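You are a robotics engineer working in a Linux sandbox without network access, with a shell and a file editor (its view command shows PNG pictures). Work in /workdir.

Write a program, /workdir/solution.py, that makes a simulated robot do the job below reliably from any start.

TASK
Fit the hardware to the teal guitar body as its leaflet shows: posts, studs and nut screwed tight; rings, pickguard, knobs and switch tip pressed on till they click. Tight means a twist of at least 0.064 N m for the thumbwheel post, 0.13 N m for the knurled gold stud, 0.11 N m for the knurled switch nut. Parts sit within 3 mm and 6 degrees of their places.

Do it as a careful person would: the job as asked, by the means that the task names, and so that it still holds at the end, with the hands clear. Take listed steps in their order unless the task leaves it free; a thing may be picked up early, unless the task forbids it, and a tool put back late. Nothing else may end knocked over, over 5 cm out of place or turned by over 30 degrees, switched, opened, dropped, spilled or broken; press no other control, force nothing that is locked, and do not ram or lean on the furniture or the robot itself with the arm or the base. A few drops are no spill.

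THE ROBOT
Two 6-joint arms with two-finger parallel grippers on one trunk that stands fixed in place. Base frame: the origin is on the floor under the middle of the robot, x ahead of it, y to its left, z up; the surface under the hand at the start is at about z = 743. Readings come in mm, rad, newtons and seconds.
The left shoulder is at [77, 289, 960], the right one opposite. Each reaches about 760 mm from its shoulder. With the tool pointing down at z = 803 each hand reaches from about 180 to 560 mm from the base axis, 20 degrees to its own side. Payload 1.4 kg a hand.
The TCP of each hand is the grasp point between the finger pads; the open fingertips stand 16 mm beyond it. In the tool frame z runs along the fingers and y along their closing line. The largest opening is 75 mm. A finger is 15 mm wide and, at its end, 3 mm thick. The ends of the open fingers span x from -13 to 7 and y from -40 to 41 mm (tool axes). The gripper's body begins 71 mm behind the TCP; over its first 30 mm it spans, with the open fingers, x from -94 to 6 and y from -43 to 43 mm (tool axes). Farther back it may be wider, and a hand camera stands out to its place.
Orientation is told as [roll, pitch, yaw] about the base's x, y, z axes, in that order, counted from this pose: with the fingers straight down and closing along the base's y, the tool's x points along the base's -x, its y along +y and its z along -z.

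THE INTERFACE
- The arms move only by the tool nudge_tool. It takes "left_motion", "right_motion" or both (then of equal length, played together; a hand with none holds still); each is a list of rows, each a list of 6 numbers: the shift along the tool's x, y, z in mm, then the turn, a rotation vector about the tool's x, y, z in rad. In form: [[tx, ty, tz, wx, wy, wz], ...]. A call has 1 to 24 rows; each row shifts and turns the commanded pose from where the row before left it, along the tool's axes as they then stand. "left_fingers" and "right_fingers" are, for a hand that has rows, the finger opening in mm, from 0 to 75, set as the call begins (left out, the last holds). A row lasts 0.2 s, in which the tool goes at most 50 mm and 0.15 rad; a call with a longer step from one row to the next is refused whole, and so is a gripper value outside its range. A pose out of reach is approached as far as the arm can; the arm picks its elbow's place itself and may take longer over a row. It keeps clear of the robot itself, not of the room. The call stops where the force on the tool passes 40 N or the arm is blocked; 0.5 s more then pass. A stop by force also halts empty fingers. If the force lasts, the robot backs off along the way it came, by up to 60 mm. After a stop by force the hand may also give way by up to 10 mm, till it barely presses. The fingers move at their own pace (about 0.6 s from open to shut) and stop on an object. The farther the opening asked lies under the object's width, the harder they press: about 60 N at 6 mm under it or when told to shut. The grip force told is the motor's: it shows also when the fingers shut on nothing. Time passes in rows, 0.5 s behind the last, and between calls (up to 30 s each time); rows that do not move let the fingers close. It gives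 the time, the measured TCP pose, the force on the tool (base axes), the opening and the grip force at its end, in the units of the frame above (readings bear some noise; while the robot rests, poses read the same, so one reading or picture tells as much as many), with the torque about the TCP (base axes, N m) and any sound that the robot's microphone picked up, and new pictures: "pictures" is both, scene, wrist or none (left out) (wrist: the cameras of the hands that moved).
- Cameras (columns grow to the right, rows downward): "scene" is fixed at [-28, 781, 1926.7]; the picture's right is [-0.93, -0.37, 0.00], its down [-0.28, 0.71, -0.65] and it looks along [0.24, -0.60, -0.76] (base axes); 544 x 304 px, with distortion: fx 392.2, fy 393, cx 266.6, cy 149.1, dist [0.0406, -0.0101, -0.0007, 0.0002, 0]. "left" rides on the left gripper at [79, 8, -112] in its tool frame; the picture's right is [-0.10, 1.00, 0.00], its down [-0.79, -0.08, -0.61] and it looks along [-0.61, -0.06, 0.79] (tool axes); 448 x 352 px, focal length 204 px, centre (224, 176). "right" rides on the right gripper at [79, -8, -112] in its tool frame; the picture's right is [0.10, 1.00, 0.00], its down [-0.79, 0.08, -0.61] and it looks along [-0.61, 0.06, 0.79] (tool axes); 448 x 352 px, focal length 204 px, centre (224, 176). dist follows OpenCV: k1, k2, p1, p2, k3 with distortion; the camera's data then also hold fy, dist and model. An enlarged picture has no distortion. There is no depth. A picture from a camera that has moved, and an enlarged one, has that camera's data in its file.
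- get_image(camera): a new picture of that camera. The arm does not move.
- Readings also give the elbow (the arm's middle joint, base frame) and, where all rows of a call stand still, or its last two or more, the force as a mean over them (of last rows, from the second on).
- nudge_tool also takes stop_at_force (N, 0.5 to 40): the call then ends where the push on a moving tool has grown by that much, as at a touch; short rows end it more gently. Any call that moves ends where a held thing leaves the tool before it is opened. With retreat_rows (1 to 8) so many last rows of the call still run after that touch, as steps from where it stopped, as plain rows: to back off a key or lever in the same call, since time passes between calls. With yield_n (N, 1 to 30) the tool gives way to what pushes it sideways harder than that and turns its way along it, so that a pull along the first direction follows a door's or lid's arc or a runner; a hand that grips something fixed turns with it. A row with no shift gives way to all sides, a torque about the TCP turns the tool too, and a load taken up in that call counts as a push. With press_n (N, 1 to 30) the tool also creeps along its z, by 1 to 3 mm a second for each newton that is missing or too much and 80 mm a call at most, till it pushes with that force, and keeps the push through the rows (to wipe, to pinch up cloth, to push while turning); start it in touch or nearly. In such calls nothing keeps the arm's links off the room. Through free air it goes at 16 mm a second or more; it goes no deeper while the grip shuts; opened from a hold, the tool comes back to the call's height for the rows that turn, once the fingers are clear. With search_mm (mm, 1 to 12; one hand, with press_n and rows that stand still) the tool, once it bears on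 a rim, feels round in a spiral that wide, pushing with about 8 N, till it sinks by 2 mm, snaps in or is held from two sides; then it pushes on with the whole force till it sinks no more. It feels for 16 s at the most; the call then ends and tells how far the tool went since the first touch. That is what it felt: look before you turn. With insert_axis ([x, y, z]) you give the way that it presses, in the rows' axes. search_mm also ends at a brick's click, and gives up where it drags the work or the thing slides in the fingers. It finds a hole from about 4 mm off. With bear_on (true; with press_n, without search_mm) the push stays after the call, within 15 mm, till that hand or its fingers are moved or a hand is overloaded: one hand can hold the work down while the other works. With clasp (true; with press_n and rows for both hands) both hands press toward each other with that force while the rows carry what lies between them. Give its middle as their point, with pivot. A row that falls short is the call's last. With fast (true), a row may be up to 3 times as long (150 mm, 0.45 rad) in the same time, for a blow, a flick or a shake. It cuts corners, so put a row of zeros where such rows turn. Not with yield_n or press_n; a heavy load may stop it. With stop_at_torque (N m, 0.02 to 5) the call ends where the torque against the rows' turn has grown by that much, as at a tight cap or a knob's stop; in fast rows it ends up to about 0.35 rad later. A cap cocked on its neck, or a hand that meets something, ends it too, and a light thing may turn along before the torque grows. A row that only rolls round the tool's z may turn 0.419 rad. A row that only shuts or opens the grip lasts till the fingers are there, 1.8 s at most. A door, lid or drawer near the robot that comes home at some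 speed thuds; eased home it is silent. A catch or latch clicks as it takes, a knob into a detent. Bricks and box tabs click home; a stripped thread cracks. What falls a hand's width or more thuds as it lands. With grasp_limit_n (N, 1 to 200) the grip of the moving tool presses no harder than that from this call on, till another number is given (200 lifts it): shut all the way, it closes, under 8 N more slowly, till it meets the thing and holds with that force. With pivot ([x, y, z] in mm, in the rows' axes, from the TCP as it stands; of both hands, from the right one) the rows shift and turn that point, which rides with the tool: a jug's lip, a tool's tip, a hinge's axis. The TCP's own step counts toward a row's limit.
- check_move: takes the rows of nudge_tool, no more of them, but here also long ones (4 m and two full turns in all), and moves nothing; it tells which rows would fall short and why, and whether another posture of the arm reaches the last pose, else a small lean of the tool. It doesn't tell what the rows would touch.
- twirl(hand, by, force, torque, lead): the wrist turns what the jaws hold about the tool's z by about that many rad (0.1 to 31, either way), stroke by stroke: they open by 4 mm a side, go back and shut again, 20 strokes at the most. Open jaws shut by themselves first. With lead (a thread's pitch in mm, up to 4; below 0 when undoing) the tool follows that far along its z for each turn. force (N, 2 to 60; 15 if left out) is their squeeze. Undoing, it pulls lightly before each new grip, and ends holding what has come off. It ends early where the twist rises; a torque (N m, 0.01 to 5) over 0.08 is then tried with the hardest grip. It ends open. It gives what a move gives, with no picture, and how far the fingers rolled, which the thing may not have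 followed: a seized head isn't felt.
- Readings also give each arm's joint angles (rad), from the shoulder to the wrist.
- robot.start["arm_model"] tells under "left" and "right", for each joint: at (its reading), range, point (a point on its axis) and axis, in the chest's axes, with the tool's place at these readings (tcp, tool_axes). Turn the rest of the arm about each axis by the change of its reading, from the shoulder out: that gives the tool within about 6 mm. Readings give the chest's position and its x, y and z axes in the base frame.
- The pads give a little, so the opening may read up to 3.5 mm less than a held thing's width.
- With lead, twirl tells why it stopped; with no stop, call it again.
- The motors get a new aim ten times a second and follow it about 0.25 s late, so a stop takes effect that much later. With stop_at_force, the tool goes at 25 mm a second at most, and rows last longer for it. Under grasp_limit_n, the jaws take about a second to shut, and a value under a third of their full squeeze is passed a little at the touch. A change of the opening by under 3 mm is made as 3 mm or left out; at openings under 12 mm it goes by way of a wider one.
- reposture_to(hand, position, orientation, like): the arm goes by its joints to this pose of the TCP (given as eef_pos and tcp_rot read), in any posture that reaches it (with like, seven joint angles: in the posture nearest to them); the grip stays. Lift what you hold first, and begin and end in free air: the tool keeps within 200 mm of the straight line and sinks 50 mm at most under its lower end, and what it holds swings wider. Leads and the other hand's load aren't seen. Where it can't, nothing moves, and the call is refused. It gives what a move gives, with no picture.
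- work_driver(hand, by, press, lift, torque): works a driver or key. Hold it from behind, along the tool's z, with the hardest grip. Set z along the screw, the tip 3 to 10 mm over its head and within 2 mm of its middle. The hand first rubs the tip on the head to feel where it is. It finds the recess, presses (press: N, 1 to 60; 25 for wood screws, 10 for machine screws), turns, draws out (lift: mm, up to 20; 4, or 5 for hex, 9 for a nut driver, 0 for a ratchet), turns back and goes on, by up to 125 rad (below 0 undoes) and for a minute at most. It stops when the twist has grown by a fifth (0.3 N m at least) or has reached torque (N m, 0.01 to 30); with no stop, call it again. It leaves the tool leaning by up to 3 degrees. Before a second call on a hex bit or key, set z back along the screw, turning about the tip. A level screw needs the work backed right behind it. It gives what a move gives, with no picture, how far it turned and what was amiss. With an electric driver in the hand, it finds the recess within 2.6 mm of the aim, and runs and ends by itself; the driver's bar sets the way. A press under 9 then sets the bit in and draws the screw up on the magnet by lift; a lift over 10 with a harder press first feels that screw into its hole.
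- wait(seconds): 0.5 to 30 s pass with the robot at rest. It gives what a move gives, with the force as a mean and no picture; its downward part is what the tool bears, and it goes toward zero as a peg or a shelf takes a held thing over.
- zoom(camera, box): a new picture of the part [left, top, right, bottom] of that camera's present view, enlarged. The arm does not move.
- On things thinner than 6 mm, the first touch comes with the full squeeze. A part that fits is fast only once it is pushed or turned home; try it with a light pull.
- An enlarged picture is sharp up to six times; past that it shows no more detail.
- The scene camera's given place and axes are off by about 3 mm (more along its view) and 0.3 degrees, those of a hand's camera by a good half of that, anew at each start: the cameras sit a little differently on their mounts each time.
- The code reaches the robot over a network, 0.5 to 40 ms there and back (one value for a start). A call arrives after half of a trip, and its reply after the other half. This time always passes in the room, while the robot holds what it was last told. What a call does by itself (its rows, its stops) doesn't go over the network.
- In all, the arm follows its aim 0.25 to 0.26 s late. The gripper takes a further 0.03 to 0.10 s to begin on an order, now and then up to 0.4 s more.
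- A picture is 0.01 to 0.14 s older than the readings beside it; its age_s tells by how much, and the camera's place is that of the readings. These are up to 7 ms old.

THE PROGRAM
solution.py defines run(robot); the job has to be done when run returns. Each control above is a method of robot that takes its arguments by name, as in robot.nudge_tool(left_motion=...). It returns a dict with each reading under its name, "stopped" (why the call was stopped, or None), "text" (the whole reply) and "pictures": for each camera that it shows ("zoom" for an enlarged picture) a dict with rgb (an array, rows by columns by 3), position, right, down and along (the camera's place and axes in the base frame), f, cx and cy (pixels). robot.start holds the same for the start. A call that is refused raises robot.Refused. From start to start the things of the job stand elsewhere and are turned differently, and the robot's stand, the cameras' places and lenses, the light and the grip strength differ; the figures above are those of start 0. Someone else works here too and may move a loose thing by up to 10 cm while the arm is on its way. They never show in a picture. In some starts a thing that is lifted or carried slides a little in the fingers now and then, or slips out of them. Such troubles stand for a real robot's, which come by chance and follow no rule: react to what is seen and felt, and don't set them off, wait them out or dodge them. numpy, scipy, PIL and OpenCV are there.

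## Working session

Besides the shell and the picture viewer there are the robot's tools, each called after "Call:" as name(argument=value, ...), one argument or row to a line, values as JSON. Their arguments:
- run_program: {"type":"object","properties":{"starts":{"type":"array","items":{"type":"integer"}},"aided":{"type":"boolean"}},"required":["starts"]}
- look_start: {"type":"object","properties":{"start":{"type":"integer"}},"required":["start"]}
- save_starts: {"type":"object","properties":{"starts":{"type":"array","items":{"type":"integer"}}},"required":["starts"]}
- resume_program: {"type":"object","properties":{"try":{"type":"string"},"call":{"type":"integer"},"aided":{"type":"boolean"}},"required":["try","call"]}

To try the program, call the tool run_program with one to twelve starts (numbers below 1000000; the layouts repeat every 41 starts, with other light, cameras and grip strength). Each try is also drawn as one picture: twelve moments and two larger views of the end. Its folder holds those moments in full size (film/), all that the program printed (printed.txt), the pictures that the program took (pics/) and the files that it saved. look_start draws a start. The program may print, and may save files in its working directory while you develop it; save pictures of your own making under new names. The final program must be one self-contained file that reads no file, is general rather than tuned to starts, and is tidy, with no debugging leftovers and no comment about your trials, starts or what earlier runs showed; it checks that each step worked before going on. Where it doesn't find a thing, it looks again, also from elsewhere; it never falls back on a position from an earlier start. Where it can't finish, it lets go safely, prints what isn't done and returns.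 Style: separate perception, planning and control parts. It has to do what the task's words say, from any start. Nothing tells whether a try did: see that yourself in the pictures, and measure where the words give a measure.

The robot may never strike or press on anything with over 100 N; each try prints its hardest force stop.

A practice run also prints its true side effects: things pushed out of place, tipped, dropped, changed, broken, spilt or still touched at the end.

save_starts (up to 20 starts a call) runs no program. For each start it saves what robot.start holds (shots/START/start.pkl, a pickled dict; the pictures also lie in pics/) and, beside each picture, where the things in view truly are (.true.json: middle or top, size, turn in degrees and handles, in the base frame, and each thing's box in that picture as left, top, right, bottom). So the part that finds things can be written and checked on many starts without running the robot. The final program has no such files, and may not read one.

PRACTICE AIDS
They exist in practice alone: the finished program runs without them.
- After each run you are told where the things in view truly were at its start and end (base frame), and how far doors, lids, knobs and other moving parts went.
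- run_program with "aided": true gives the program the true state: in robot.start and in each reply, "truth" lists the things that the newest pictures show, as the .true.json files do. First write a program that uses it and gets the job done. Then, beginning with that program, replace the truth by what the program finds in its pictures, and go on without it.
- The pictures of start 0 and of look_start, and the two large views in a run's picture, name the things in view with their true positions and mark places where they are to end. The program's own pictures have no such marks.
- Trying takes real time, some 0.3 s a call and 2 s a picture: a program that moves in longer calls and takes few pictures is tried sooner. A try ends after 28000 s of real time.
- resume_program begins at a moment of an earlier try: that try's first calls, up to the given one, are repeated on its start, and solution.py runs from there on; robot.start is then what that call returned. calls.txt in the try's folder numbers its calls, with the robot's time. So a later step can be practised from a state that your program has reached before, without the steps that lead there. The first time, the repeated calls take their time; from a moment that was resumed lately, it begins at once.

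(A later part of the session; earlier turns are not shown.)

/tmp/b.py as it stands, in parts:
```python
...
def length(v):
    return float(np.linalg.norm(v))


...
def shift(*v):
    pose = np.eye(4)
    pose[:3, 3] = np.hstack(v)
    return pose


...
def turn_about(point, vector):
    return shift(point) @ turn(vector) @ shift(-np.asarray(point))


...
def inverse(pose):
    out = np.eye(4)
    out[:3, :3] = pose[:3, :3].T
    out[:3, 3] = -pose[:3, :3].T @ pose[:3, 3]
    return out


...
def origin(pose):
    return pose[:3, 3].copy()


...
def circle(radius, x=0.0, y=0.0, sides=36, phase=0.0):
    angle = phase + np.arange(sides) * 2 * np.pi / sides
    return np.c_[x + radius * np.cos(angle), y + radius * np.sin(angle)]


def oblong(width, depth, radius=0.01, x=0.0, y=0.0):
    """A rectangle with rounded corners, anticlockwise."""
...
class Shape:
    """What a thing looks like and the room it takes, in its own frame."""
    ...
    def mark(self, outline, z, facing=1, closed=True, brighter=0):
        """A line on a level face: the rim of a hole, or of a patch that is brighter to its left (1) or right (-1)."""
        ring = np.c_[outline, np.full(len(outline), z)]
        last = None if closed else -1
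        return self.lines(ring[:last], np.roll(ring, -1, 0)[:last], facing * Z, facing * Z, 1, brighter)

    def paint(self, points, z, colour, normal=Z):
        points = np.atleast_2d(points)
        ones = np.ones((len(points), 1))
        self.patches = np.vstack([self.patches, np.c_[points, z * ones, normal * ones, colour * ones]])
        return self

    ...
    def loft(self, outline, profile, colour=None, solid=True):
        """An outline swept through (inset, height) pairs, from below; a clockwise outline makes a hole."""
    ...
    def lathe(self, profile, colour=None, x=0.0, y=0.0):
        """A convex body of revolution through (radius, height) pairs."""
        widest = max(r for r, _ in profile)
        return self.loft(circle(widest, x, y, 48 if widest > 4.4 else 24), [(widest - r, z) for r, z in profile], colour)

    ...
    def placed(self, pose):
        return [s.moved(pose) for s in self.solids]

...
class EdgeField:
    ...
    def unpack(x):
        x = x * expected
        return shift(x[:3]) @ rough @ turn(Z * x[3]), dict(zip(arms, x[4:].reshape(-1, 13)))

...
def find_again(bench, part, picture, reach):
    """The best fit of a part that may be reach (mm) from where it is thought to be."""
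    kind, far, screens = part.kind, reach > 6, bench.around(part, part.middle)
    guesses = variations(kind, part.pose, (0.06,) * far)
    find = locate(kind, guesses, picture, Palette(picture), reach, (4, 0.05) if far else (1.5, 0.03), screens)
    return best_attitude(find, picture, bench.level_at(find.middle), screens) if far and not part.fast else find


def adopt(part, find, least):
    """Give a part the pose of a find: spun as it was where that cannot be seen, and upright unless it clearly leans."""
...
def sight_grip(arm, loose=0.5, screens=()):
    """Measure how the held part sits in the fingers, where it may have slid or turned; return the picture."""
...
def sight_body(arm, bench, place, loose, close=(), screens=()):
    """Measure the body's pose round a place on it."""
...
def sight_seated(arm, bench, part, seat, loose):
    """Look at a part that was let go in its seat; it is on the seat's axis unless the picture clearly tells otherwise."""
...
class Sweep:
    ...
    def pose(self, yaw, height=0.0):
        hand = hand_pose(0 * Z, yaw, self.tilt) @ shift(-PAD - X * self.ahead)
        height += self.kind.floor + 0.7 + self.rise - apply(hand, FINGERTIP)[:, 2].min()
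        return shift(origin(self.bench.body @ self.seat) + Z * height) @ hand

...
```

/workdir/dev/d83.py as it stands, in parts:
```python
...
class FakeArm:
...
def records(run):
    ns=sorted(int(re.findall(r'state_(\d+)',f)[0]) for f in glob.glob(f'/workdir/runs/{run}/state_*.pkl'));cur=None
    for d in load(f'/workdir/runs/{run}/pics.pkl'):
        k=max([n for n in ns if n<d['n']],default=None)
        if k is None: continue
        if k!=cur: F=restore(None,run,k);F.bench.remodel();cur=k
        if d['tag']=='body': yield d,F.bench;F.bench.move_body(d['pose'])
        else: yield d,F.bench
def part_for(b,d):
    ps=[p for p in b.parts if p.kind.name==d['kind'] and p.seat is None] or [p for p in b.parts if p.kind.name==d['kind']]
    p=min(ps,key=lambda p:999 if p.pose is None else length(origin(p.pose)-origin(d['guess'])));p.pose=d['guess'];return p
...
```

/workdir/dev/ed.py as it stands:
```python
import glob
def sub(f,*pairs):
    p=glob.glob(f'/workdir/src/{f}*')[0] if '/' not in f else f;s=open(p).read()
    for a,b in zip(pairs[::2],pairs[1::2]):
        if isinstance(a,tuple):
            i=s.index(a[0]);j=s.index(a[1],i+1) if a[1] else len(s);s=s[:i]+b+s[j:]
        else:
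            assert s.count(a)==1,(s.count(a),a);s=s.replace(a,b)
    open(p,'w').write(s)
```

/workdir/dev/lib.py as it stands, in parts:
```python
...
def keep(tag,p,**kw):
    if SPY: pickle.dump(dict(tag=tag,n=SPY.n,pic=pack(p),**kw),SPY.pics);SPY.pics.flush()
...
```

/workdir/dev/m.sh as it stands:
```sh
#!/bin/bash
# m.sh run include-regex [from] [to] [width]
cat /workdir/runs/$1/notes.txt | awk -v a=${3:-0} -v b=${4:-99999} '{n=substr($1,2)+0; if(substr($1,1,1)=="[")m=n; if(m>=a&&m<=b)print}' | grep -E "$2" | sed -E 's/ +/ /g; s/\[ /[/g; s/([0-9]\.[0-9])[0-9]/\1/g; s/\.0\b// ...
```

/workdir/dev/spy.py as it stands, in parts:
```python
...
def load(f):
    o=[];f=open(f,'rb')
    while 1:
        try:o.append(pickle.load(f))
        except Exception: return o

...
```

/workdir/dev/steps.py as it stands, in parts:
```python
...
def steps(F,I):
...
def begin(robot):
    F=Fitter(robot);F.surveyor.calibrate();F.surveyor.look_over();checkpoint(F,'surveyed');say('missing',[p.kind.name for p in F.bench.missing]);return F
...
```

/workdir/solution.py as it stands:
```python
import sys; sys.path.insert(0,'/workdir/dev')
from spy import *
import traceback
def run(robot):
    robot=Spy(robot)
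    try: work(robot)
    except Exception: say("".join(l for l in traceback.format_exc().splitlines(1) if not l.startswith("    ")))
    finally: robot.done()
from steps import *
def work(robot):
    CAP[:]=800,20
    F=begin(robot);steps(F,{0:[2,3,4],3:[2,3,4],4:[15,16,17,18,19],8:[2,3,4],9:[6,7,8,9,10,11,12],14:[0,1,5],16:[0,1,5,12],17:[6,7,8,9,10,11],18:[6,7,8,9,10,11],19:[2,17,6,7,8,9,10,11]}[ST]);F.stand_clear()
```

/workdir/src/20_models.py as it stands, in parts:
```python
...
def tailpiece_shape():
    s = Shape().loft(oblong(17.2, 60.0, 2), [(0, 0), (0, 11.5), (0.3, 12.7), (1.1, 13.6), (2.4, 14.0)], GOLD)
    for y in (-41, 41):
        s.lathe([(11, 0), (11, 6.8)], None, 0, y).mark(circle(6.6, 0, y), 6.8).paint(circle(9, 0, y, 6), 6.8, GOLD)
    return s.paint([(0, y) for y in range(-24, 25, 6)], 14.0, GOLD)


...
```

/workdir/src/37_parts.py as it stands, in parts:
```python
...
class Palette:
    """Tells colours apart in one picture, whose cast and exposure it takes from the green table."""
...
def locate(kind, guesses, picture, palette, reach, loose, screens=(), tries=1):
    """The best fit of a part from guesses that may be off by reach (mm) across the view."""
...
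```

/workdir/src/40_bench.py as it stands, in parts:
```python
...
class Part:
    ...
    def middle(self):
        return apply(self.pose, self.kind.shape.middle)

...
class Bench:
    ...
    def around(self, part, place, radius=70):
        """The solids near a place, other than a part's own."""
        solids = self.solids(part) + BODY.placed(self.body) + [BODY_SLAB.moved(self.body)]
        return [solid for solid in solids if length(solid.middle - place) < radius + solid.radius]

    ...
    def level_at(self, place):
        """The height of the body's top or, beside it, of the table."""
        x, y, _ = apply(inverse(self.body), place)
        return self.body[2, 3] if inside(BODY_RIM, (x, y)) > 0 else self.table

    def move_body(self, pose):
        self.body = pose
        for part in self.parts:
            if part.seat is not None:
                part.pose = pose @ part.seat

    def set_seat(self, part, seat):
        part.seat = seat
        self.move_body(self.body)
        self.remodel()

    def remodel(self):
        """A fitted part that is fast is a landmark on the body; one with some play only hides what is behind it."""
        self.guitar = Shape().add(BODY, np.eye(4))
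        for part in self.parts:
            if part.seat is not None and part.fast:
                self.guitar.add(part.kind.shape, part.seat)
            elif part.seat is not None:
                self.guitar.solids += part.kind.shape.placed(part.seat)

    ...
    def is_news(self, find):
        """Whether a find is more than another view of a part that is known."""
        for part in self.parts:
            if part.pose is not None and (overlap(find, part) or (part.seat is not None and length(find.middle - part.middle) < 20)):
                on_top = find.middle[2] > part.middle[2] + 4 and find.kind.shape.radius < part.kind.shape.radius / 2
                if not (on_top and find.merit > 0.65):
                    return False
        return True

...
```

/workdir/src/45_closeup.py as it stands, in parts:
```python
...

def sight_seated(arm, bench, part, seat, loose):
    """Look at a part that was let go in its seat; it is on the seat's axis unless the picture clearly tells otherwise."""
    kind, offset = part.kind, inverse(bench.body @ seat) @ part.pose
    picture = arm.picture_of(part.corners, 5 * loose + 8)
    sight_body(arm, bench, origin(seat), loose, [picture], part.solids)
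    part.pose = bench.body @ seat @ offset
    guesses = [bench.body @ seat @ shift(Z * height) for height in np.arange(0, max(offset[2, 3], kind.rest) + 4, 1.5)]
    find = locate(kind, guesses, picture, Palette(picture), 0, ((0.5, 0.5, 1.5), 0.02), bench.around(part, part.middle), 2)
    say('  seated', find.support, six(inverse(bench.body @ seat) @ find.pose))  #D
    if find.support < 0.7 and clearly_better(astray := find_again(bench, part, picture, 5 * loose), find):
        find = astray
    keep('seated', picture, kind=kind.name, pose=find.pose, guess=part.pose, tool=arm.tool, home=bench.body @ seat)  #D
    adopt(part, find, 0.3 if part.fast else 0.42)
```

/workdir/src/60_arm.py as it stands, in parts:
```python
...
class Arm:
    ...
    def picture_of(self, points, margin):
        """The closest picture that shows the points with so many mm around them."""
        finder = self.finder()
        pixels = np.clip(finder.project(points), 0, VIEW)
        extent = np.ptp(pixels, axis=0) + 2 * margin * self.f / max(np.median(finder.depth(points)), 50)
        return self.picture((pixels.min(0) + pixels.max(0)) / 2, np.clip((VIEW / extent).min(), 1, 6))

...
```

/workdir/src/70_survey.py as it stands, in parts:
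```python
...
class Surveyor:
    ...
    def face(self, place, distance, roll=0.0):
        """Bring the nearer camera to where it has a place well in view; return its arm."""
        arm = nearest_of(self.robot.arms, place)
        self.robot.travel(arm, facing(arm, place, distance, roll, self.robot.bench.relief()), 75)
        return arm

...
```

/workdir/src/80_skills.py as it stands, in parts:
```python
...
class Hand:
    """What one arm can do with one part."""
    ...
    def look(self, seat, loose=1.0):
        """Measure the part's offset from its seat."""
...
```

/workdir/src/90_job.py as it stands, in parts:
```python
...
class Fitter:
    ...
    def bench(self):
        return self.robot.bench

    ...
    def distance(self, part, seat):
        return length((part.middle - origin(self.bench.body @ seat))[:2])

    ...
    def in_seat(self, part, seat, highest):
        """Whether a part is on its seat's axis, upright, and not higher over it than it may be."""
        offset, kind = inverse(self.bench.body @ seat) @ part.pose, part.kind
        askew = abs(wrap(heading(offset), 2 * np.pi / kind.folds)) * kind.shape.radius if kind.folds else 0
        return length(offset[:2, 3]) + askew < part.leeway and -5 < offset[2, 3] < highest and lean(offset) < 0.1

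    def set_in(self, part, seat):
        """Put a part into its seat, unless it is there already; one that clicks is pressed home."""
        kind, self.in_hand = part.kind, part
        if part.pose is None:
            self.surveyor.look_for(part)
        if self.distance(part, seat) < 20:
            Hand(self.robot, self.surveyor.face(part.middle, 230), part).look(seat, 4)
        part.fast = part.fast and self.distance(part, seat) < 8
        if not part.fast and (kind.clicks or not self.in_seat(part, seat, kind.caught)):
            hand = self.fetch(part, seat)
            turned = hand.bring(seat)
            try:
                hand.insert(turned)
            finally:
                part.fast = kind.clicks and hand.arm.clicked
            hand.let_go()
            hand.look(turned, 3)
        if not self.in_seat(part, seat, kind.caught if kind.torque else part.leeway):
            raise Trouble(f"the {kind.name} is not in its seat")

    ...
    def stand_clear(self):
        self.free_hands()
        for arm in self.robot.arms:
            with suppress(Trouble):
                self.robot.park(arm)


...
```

View /workdir/v/a.png

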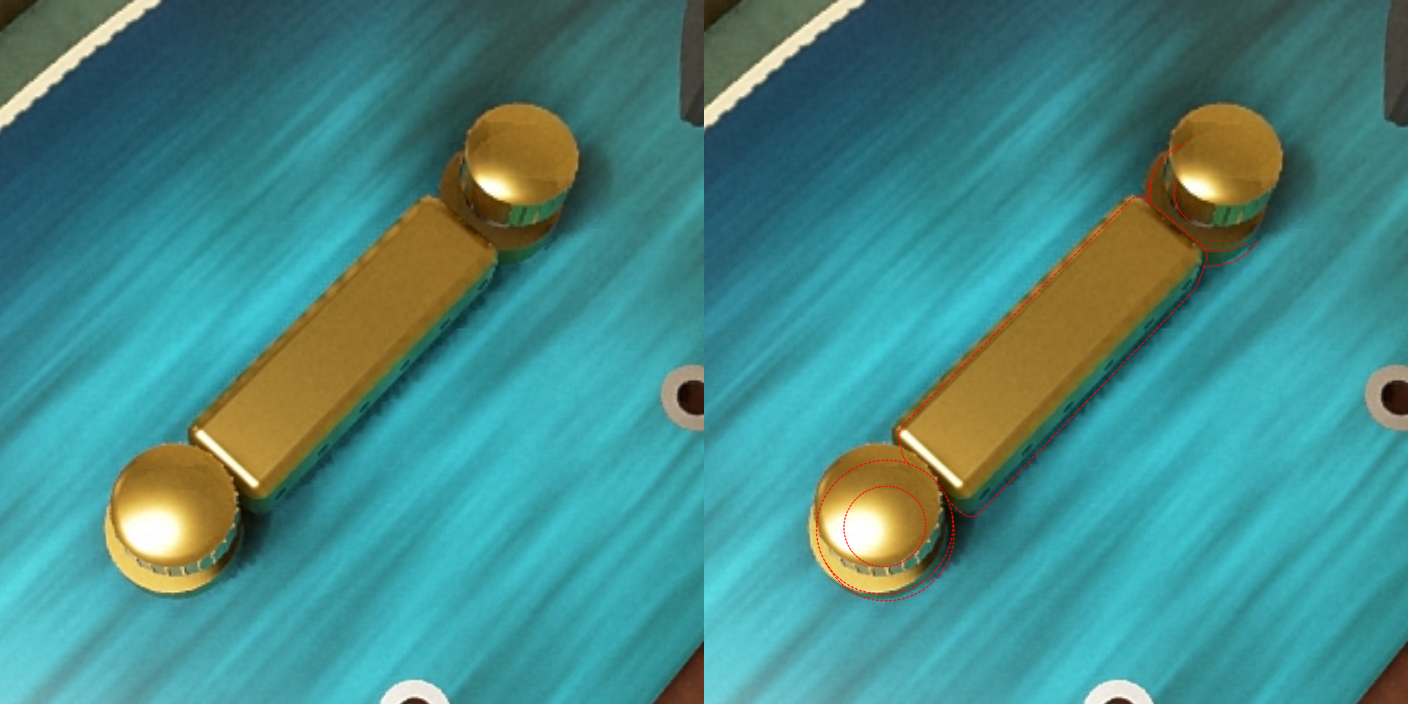

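```bash
cd /workdir/dev && sed -n '/^class Shape/,$p' ../src/10_geometry.py | head -c 6500
```

```text
class Shape:
    """What a thing looks like and the room it takes, in its own frame."""

    def __init__(self, pitch=1.0):
        self.pitch = pitch
        self.edges = np.zeros((0, 15))   # point, tangent, normals of the two faces, crease or not, length, brighter side
        self.patches = np.zeros((0, 7))  # point, normal, colour
        self.solids = []

    def lines(self, starts, ends, first, second, crease, brighter=0):
        size = np.linalg.norm(ends - starts, axis=1)
        count = np.where(size > 0.02, np.ceil(size / self.pitch + 0.013), 0).astype(int)
        index = np.repeat(np.arange(len(size)), count)
        share = np.concatenate([(np.arange(n) + 0.5) / max(n, 1) for n in count])[:, None]
        first, second = np.broadcast_to(first, starts.shape), np.broadcast_to(second, starts.shape)
        rows = np.c_[starts[index] + share * (ends - starts)[index], unit(ends - starts)[index], first[index],
                     second[index], np.broadcast_to(crease, size.shape)[index], size[index] / count[index],
                     np.full(len(index), brighter)]
        self.edges = np.vstack([self.edges, rows])
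        return self

    def mark(self, outline, z, facing=1, closed=True, brighter=0):
        """A line on a level face: the rim of a hole, or of a patch that is brighter to its left (1) or right (-1)."""
        ring = np.c_[outline, np.full(len(outline), z)]
        last = None if closed else -1
        return self.lines(ring[:last], np.roll(ring, -1, 0)[:last], facing * Z, facing * Z, 1, brighter)

    def paint(self, points, z, colour, normal=Z):
        points = np.atleast_2d(points)
        ones = np.ones((len(points), 1))
        self.patches = np.vstack([self.patches, np.c_[points, z * ones, normal * ones, colour * ones]])
        return self

    def block(self, outline, low, high):
        """A solid that shows no edges of its own."""
        self.solids.append(Solid([[*p, z] for p in outline for z in (low, high)]))
        return self

    def loft(self, outline, profile, colour=None, solid=True):
        """An outline swept through (inset, height) pairs, from below; a clockwise outline makes a hole."""
        side = unit((np.roll(outline, -1, 0) - outline) @ [[0, -1], [1, 0]])
        before = np.roll(side, 1, 0)
        mitre = (side + before) / (1 + (side * before).sum(1))[:, None]
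        rings = [np.c_[outline - inset * mitre, np.full(len(outline), z)] for inset, z in profile]
        faces = [unit(np.c_[side * (z1 - z0), np.full(len(side), i1 - i0)])
                 for (i0, z0), (i1, z1) in zip(profile, profile[1:])]
        for ring, under, over in zip(rings, [-Z] + faces, faces + [Z]):
            self.lines(ring, np.roll(ring, -1, 0), under, over, (under * over).sum(1) < 0.84)
        for low, high, face in zip(rings, rings[1:], faces):
            self.lines(low, high, face, np.roll(face, 1, 0), (face * np.roll(face, 1, 0)).sum(1) < 0.6)
            if colour is not None and high[0, 2] - low[0, 2] > 4:
                middle = (low + high + np.roll(low + high, -1, 0)) / 4
                self.paint(middle[::2, :2], middle[0, 2], colour, face[::2])
        if solid:
            self.solids.append(Solid(np.vstack(rings)))
        return self

    def lathe(self, profile, colour=None, x=0.0, y=0.0):
        """A convex body of revolution through (radius, height) pairs."""
        widest = max(r for r, _ in profile)
        return self.loft(circle(widest, x, y, 48 if widest > 4.4 else 24), [(widest - r, z) for r, z in profile], colour)

    def add(self, other, pose):
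        spin = pose[:3, :3].T
        e, p = other.edges, other.patches
        self.edges = np.vstack([self.edges, np.c_[apply(pose, e[:, :3]), e[:, 3:6] @ spin, e[:, 6:9] @ spin,
                                                  e[:, 9:12] @ spin, e[:, 12:]]])
        self.patches = np.vstack([self.patches, np.c_[apply(pose, p[:, :3]), p[:, 3:6] @ spin, p[:, 6]]])
        self.solids += other.placed(pose)
        return self

    def placed(self, pose):
        return [s.moved(pose) for s in self.solids]

    @cached_property
    def corners(self):
        points = np.vstack([s.corners for s in self.solids])
        return points[ConvexHull(points).vertices]

    @cached_property
    def middle(self):
        return (self.corners.min(0) + self.corners.max(0)) / 2

    @cached_property
    def radius(self):
        return float(np.linalg.norm(self.corners - self.middle, axis=1).max())

    def unhidden(self, rows, pose, eye, screens):
        own_eye = apply(inverse(pose), eye)
        for solid in self.solids:
            rows = rows[~solid.hides(rows[:, :3], own_eye)]
        if screens:
            sight = apply(pose, self.middle) - eye
            others, radii = np.array([s.middle for s in screens]) - eye, np.array([s.radius for s in screens])
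            aside = np.linalg.norm(np.cross(others, unit(sight)), axis=1)
            spread = 1.2 * np.linalg.norm(rows[:, :3] - self.middle, axis=1).max(initial=0) / length(sight)
            for k in np.flatnonzero(aside < radii + 1 + spread * np.linalg.norm(others, axis=1)):
                rows = rows[~screens[k].hides(apply(pose, rows[:, :3]), eye, 0.6)]
        return rows

    def outline_from(self, pose, eye, screens=(), wanted=None):
        """Points, tangents, lengths and brighter sides of the edges that an eye sees."""
        e = self.edges
        look = unit(apply(inverse(pose), eye) - e[:, :3])
        first, second = (look * e[:, 6:9]).sum(1), (look * e[:, 9:12]).sum(1)
        e = e[(first * second < 0) | ((e[:, 12] > 0) & (np.minimum(first, second) > 0))]
        if wanted is not None:
            e = e[wanted(apply(pose, e[:, :3]))]
        e = self.unhidden(e, pose, eye, screens)
        return apply(pose, e[:, :3]), e[:, 3:6] @ pose[:3, :3].T, e[:, 13], e[:, 14]

    def patches_from(self, pose, eye, screens=()):
        """Points and colours of the patches that an eye sees."""
        p = self.patches
        p = p[(unit(apply(inverse(pose), eye) - p[:, :3]) * p[:, 3:6]).sum(1) > 0.3]
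        p = self.unhidden(p, pose, eye, screens)
        return apply(pose, p[:, :3]), p[:, 6].astype(int)
```

```bash
cd /workdir/dev && cat > d94.py <<'EOF'
from d83 import *
lib.say=lambda*a:0
def model(prof):
    s = Shape().loft(oblong(17.2, 60.0, 2), prof, GOLD)
    for y in (-41, 41):
        s.lathe([(11, 0), (11, 6.8)], None, 0, y).mark(circle(6.6, 0, y), 6.8).paint(circle(9, 0, y, 6), 6.8, GOLD)
    return s.paint([(0, y) for y in range(-24, 25, 6)], 14.0, GOLD)
M=[TAILPIECE.shape,model([(0,0),(0,12.4),(1.3,13.7),(2.4,14)]),model([(0,0),(0,11.5),(1.6,13.6),(2.4,14)]),model([(0,0),(0,10.5),(2.4,14)])]
for run in sys.argv[1:]:
    for d,b in records(run):
        if d['n']>700: break
        if d.get('kind')=='tailpiece' and d['tag']=='seated':
            pic=unpack(d['pic']);o=[]
            scr=BODY.placed(b.body)+([s for k,q in STEPS if k is STUD for s in STUD.shape.placed(b.body@q@shift(Z*7))] if length(origin(d['tool'])-origin(d['home']))>70 else [])
            for m in M:
                TAILPIECE.shape=m;f=locate(TAILPIECE,[d['home']],pic,Palette(pic),0,((.5,.5,1.5),.02),scr);o.append('%d %.1f'%(f.support*100,(inverse(d['home'])@f.pose)[2,3]))
            print(run,d['n'],len(scr),' | '.join(o))
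    g=[d for d in load(f'/workdir/runs/{run}/pics.pkl') if d.get('kind')=='tailpiece' and d['tag']=='part'][:3]
    for d in g:
        pic=unpack(d['pic']);o=[]
        for m in M:
            TAILPIECE.shape=m;f=locate(TAILPIECE,[d['pose']],pic,Palette(pic),2,(4,.05));o.append('%d %.1f'%(f.support*100,f.pose[2,3]-b.table))
        print('   table',d['n'],' | '.join(o))
EOF
python d94.py 034_start0 034_start3 034_start8 034_start19 | head -c 3000
```

```text
034_start0 178 16 85 0.2 | 85 0.2 | 84 0.1 | 68 0.4
034_start0 278 20 65 0.5 | 66 0.3 | 67 1.1 | 58 1.0
034_start0 300 20 63 0.3 | 67 0.1 | 72 0.9 | 57 1.1
   table 133 87 -2.0 | 87 -2.0 | 85 -2.0 | 70 -1.5
   table 135 86 -0.8 | 85 -0.8 | 85 -0.8 | 68 -0.3
   table 141 83 -1.9 | 82 -1.9 | 79 -1.9 | 68 -1.6
034_start3 195 16 85 0.6 | 85 0.6 | 84 0.6 | 76 0.7
034_start3 326 20 86 0.1 | 86 0.1 | 85 1.3 | 75 2.0
   table 131 86 -1.3 | 87 -1.3 | 88 -1.0 | 83 -0.9
   table 133 83 -1.1 | 84 -1.2 | 83 -0.9 | 82 -0.5
   table 135 80 -1.1 | 80 -1.3 | 80 -1.1 | 76 -1.4
034_start8 215 16 86 0.5 | 85 0.3 | 84 0.4 | 71 0.6
034_start8 298 20 69 0.2 | 70 -0.1 | 73 0.7 | 59 1.2
   table 134 90 -2.1 | 89 -2.2 | 82 -1.6 | 68 -1.8
   table 138 90 -2.7 | 89 -2.6 | 86 -2.5 | 71 -2.7
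   table 156 86 -1.2 | 87 -1.2 | 85 -1.0 | 71 -0.8
034_start19 245 16 86 0.4 | 86 0.4 | 86 0.4 | 70 0.8
   table 134 86 -4.5 | 83 -4.5 | 82 -2.0 | 70 -2.7
   table 138 87 -2.2 | 85 -2.2 | 83 -2.1 | 72 -2.0
   table 156 87 -2.5 | 84 -2.4 | 87 -2.2 | 75 -2.1
```

```bash
cd /workdir/dev && cat > e93.py <<'EOF'
from ed import sub
sub('20',"[(0, 0), (0, 11.5), (0.3, 12.7), (1.1, 13.6), (2.4, 14.0)]","[(0, 0), (0, 12.4), (1.3, 13.7), (2.4, 14.0)]")
sub('45',('def sight_seated',None),'''def sight_seated(arm, bench, part, seat, loose):
    """Look at a part that was let go in its seat; it is on the seat's axis unless the picture clearly tells otherwise."""
    kind = part.kind
    picture = arm.picture_of(part.corners, 5 * loose + 8)
    sight_body(arm, bench, origin(seat), loose, [picture], part.solids)
    home = bench.body @ seat
    highest = np.clip((inverse(home) @ part.pose)[2, 3], kind.rest, kind.entries[0] - 3) + 4
    guesses = [home @ shift(Z * height) for height in np.arange(0, highest, 1.5)]
    find = locate(kind, guesses, picture, Palette(picture), 0, ((0.5, 0.5, 1.5), 0.02), bench.around(part, part.middle), 2)
    say('  seated', find.support, six(inverse(bench.body @ seat) @ find.pose))  #D
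    if find.support < 0.6 and not part.fast:
        astray = find_again(bench, part, picture, 5 * loose)
        find = astray if astray.support > find.support + 0.2 else find
    keep('seated', picture, kind=kind.name, pose=find.pose, guess=part.pose, tool=arm.tool, home=bench.body @ seat)  #D
    adopt(part, find, 0.3 if part.fast else 0.4)
''')
sub('40',('    def move_body','    def remodel'),'''    def move_body(self, pose):
        """Correct the body's pose, and with it that of all that is on the body."""
        for part in self.parts:
            if part.pose is not None and self.level_at(part.middle) > self.table:
                part.pose = pose @ inverse(self.body) @ part.pose
        self.body = pose

    def set_seat(self, part, seat):
        part.seat, part.pose = seat, part.pose if seat is None else self.body @ seat
        self.remodel()

''',
'''                on_top = find.middle[2] > part.middle[2] + 4 and find.kind.shape.radius < part.kind.shape.radius / 2
                if not (on_top and find.merit > 0.65):''','''                size = find.kind.shape.radius / part.kind.shape.radius
                if find.merit < 0.63 or not (size > 2 or (size < 0.5 and find.middle[2] > part.middle[2] + 4)):''')
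sub('90','''        if self.distance(part, seat) < 20:
            Hand(self.robot, self.surveyor.face(part.middle, 230), part).look(seat, 4)
''','''        for roll in (0, 1.2, -1.2) if self.distance(part, seat) < 20 else ():
            Hand(self.robot, self.surveyor.face(part.middle, 230, roll), part).look(seat, 4)
            if self.in_seat(part, seat, kind.caught):
                break
''')
EOF
python e93.py; ./m.sh 034_start16 'plan|drag|TROUBLE|=====|>>|closed|slid|grip' 330 450 150 | head -20; ./m.sh 034_start17 'plan|drag|TROUBLE|=====|>>|closed|assigned pick' 100 650 150 | grep -B3 -A6 TROUBLE;  for s in 3 8; do ./m.sh 034_start$s 'sweep|=====|stopped|CHECK' 190 800 100; done; ./m.sh 034_start8 'stroke|closed|twist| at ' 440 520 100 | head -50
```

```text
[332 392s] closed 15.1 14.7 18.7 [-0.5 0.5 0.6]
[333 393s] >> nudge_tool {'stopped': 'stopped in row 3 (left hand): the torque grew by the amount asked; the commanded pose is now the measured one', 
[344 400s] ===== 5 bridge
[344 400s] drag bridge -0.2 [-25.9 1.8 0. ] tilt 0.8 side -0.5 [-16.4 10.7 8.4]
[349 411s] drag bridge -0 [-25.9 1.9 0. ] tilt 0.9 side -0.5 [-19.3 9.8 8.1]
[368 427s] drag bridge -2.7 [-65.8 4.8 0. ] tilt 0.7 side -0.4 [-16.4 10.5 8]
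[371 438s] drag bridge -1.3 [-65.8 5.1 0. ] tilt 0.7 side -0.5 [-16.4 10.6 7.9 ]
[390 456s] plan bridge n 79 total 15.3 pick 5.8 put 4.7 left tilt 0.7 0.7 from [668.2 270.7 743.5] to 43 [490. 452. 740.1] mins [5.5 inf] [0 0.7]
[393 462s] plan bridge n 79 total 15.3 pick 5.8 put 4.7 left tilt 0.7 0.7 from [666.7 269.4 744.4] to 43 [490. 452. 740.1] mins [5.5 inf] [0 0.7]
[400 468s] closed 12.9 10.4 27 [2.5 -0 -0.2]
[402 470s] slid? 0 0.2
[402 470s] grip sup 0.2 change [14.7 -5.7 0.8 -4.9 -2.4 -19.5] y [24.9 2.8 -6.6 ]
[402 470s] TROUBLE it is not clear how the bridge sits in the fingers [('fit_part', 107), ('set_in', 83), ('fetch', 137), ('take', 84), ('sight_grip',
[407 478s] slid? 0 0.2
[407 478s] grip sup 0.2 change [13.7 -6.6 0.2 -4.9 -0 -18.8] y [24.4 2.5 -5.3]
[429 502s] plan bridge n 1 total 3.9 pick 1.6 put 2.3 left tilt 0.3 0.3 from [611.6 393.3 745.4] to 0 [424.2 35.8 794.3] mins [0.8 inf] [0 0.8]
[432 507s] plan bridge n 1 total 3.8 pick 1.5 put 2.3 left tilt 0.3 0.3 from [611.7 391.3 743.8] to 0 [424.2 35.8 794.3] mins [0.8 inf] [0 0.8]
[439 513s] closed 12.9 7.3 20.1 [2.5 -0 2.2]
[441 514s] grip sup 0.7 change [0.1 0.4 0 0.3 -1.8 0.1 ] y [-0.4 -0 13.1]
[445 521s] grip sup 0.7 change [0 0.1 0.1 0 0 0] y [-0.3 -0 13]
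[265 278s] closed 36.5 17.6 43 [0.2 -0 0.5]
[306 305s] ===== 9 pickup ring
[306 305s] plan pickup ring n 1 total 0.7 pick 0 put 0.7 right tilt -0 0 from [437.7 -417.6 744.3] to 0 [423.6 -111.5 782.7] mins [inf 0] [4.9 0.7 ]
[309 309s] TROUBLE the pickup ring is not where it was [('fit_part', 107), ('set_in', 83), ('fetch', 131), ('approach', 151), ('approach', 45), ('sigh
[328 324s] assigned pickup ring 0.8 [343.1 -447 742.1] 0
[328 324s] plan pickup ring n 1 total 0.9 pick 0.2 put 0.7 right tilt 0 -0 from [343.1 -447 742.1] to 0 [424.5 -111 784.7] mins [inf 0.2] [5 0.7 ]
[331 330s] plan pickup ring n 1 total 0.7 pick 0 put 0.7 right tilt -0 -0 from [342.6 -446.1 743.4] to 0 [424.5 -111 784.7] mins [inf 0.] [5 0.7 ]
[337 336s] closed 44.8 21.7 52.1 [-0.4 0.4 0.6]
[394 382s] >> nudge_tool {'heard': 'snap'}
[400 386s] ===== 10 pickup ring
[195 205s] CHECKPOINT done 2 195
[195 205s] ===== 3 gold stud
[326 331s] sweep left 5 0.1 0 4
[348 364s] >> nudge_tool {'stopped': 'stopped in row 6 (left hand): the torque grew by the amount as
[348 364s] stopped -1.1 1.6 -2.4
[375 415s] sweep left 0 0.2 2 1
[494 567s] >> nudge_tool {'stopped': 'stopped in row 6 (left hand): the torque grew by the amount as
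[494 567s] stopped 0 0.4 -0.5
[502 574s] >> nudge_tool {'stopped': 'stopped in row 3 (left hand): the torque grew by the amount as
[502 574s] stopped 0.3 0.4 -0.5
[511 580s] CHECKPOINT done 3 511
[511 580s] ===== 4 gold stud
[516 584s] sweep left 5 0 0 4.1
[560 665s] sweep left 0 0.2 -3 0.9
[684 829s] >> nudge_tool {'stopped': 'stopped in row 4 (left hand): the torque grew by the amount as
[684 829s] stopped 0.1 0.4 -0.4
[693 835s] CHECKPOINT done 4 693
[215 226s] CHECKPOINT done 2 215
[215 226s] ===== 3 gold stud
[298 304s] sweep right 5 0.2 0 3.9
[344 375s] sweep right 0 0.2 2 1
[465 531s] >> nudge_tool {'stopped': 'stopped in row 3 (right hand): the torque grew by the amount a
[465 531s] stopped 0.4 0.5 -0.5
[474 536s] CHECKPOINT done 3 474
[474 536s] ===== 4 gold stud
[479 540s] sweep right 5 0 0 4.1
[526 611s] sweep right 0 0.2 -3 0.9
[657 779s] >> nudge_tool {'stopped': 'stopped in row 7 (right hand): the torque grew by the amount a
[657 779s] stopped -0.3 0.4 -0.4
[661 783s] >> nudge_tool {'stopped': 'stopped in row 3 (right hand): the torque grew by the amount a
[661 783s] stopped 0.4 0.4 -0.4
[670 789s] CHECKPOINT done 4 670
[440 500s] stroke 17.7 0.5 -0.5 35.2 [0.3 -0.1 0] [-4.8 -3.6 0.3] 17.2
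[446 506s] closed 17.2 16.7 20.7 [2.4 1.6 0.5]
[447 508s] stroke 18.7 0.5 -0.5 35.2 [-0 0 0] [-1.8 -1.3 -0.8] 17.2
[450 512s] closed 17.2 16.7 20.7 [3.5 1.5 0.6]
[451 514s] stroke 19.8 0.5 -0.5 35.2 [0.2 -0.3 0] [-5.9 -3.2 0. ] 17.2
[456 519s] closed 17.2 16.7 20.7 [-0.2 0.1 0.1 ]
[457 522s] stroke 20.8 0.5 -0.5 35.2 [0 0. 0] [1. 0. -0.1] 17.2
[460 523s] at [0.1 -0 0.3 -0.4 -0 104.8] F [6.2 3.8 -0.7] open 35.2
[461 525s] closed 17.2 16.7 20.7 [4.1 2.2 -0.2]
[462 527s] stroke 21.9 0.5 -0.5 35.2 [-0 0 0.1] [-2. -1.2 -0.5] 17.2
[464 530s] closed 17.2 16.7 20.7 [1.8 0.4 0]
[466 532s] twist -20.3 0.4 [0.1 -0 0.1] [-5.7 -3.3 1. ]
[467 533s] twist -41.2 0.4 [0 0. 0.3 ] [-2.6 -2.4 0.2]
[468 533s] twist -54.1 0.3 [0 0 0.4 ] [-1.9 -2. 0.5]
[471 534s] at [0.1 -0 -0 -0.5 -0. 104.8] F [-2.7 -2. 0. ] open 17.2
[474 536s] at [0 0 -0.3 -0.5 -0 104.8] F [-0.7 0.7 -0.9] open 35.2
[479 540s] at [-0.2 0.3 5.5 -0.6 -0.2 135.2] F [3.3 2.6 -0.3] open 75
[483 548s] at [-0 -0.7 6 -0.4 -0.2 135.2] F [1.3 1.5 -0.1] open 45
[489 552s] at [0.2 -0.7 6 -0.3 -0.1 135.2] F [-3.1 -2.8 -0.2] open 35
[492 553s] at [0 -0.4 6.7 -0.4 -0.1 135.2] F [1.2 -0.4 1.3] open 35
[494 555s] closed 17.5 16.7 20.7 [-0.3 -0.9 0.8]
[496 562s] stroke 4.1 2.8 -1.3 35.2 [0.1 -0.2 0] [3.2 1.1 1.2] 17.5
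[499 566s] at [0.1 -0.3 5.9 -0.4 -0.3 135.2] F [1.9 2. -0.6] open 35.5
[505 571s] closed 17.5 16.7 20.7 [0.5 0.2 0.1 ]
[507 578s] stroke 8.2 2.8 -1.3 35.2 [0.1 -0.1 0. ] [1.6 -0.1 0.8] 17.2
[510 582s] at [0 -0.3 5.1 -0.4 -0.3 135.2] F [1.8 1.8 -0.9] open 35.2
[512 584s] closed 17 16.7 20.7 [-1.2 -1.7 0.1]
[514 592s] stroke 12.3 2.8 -1.3 35.2 [0.2 -0.4 0.1] [-1.1 -1.3 0.1] 17.2
[517 596s] at [-0 -0.5 4 -0.3 -0.4 135.2] F [0. 0.1 -0.1] open 35.2
[520 598s] closed 17 16.7 20.7 [-0.6 -0.9 0]
```

```bash
cd /workdir/dev && cat > e94.py <<'EOF'
from ed import sub
sub('45',('        turns = [Y * angle','        slid = locate'),'''        pairs = [pair for pair in product(np.arange(-4, 5) * 0.12, repeat=2) if 0 in pair or sighting.support < 0.5]
        guesses = [tool @ turn_about(PAD, Y * droop) @ turn_about(PAD, arm.grip[:3, 2] * spin) @ arm.grip for droop, spin in pairs]
''')
EOF
python e94.py; cat > d95.py <<'EOF'
from d83 import *
for d,b in records(sys.argv[1]):
    if d['tag']=='grip' and d['n']==int(sys.argv[2]):
        p=part_for(b,d);a=FakeArm(d);a.held=p;a.grip=inverse(a.tool)@d['guess'];t=time.time();sight_grip(a,1.0);print(time.time()-t)
EOF
python d95.py 034_start16 402; cd ..; cat dev/head.txt - > solution.py <<'EOF'
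from steps import *
def work(robot):
    F=begin(robot);steps(F,range(20));F.stand_clear()
EOF
```

```text
  slid? 0.04 0.72
  grip sup 0.72 change [ 13.45  -2.04  -0.27  -0.48  -0.22 -24.14] y [27.56  0.56 -7.4 ]
0.717301607131958
```

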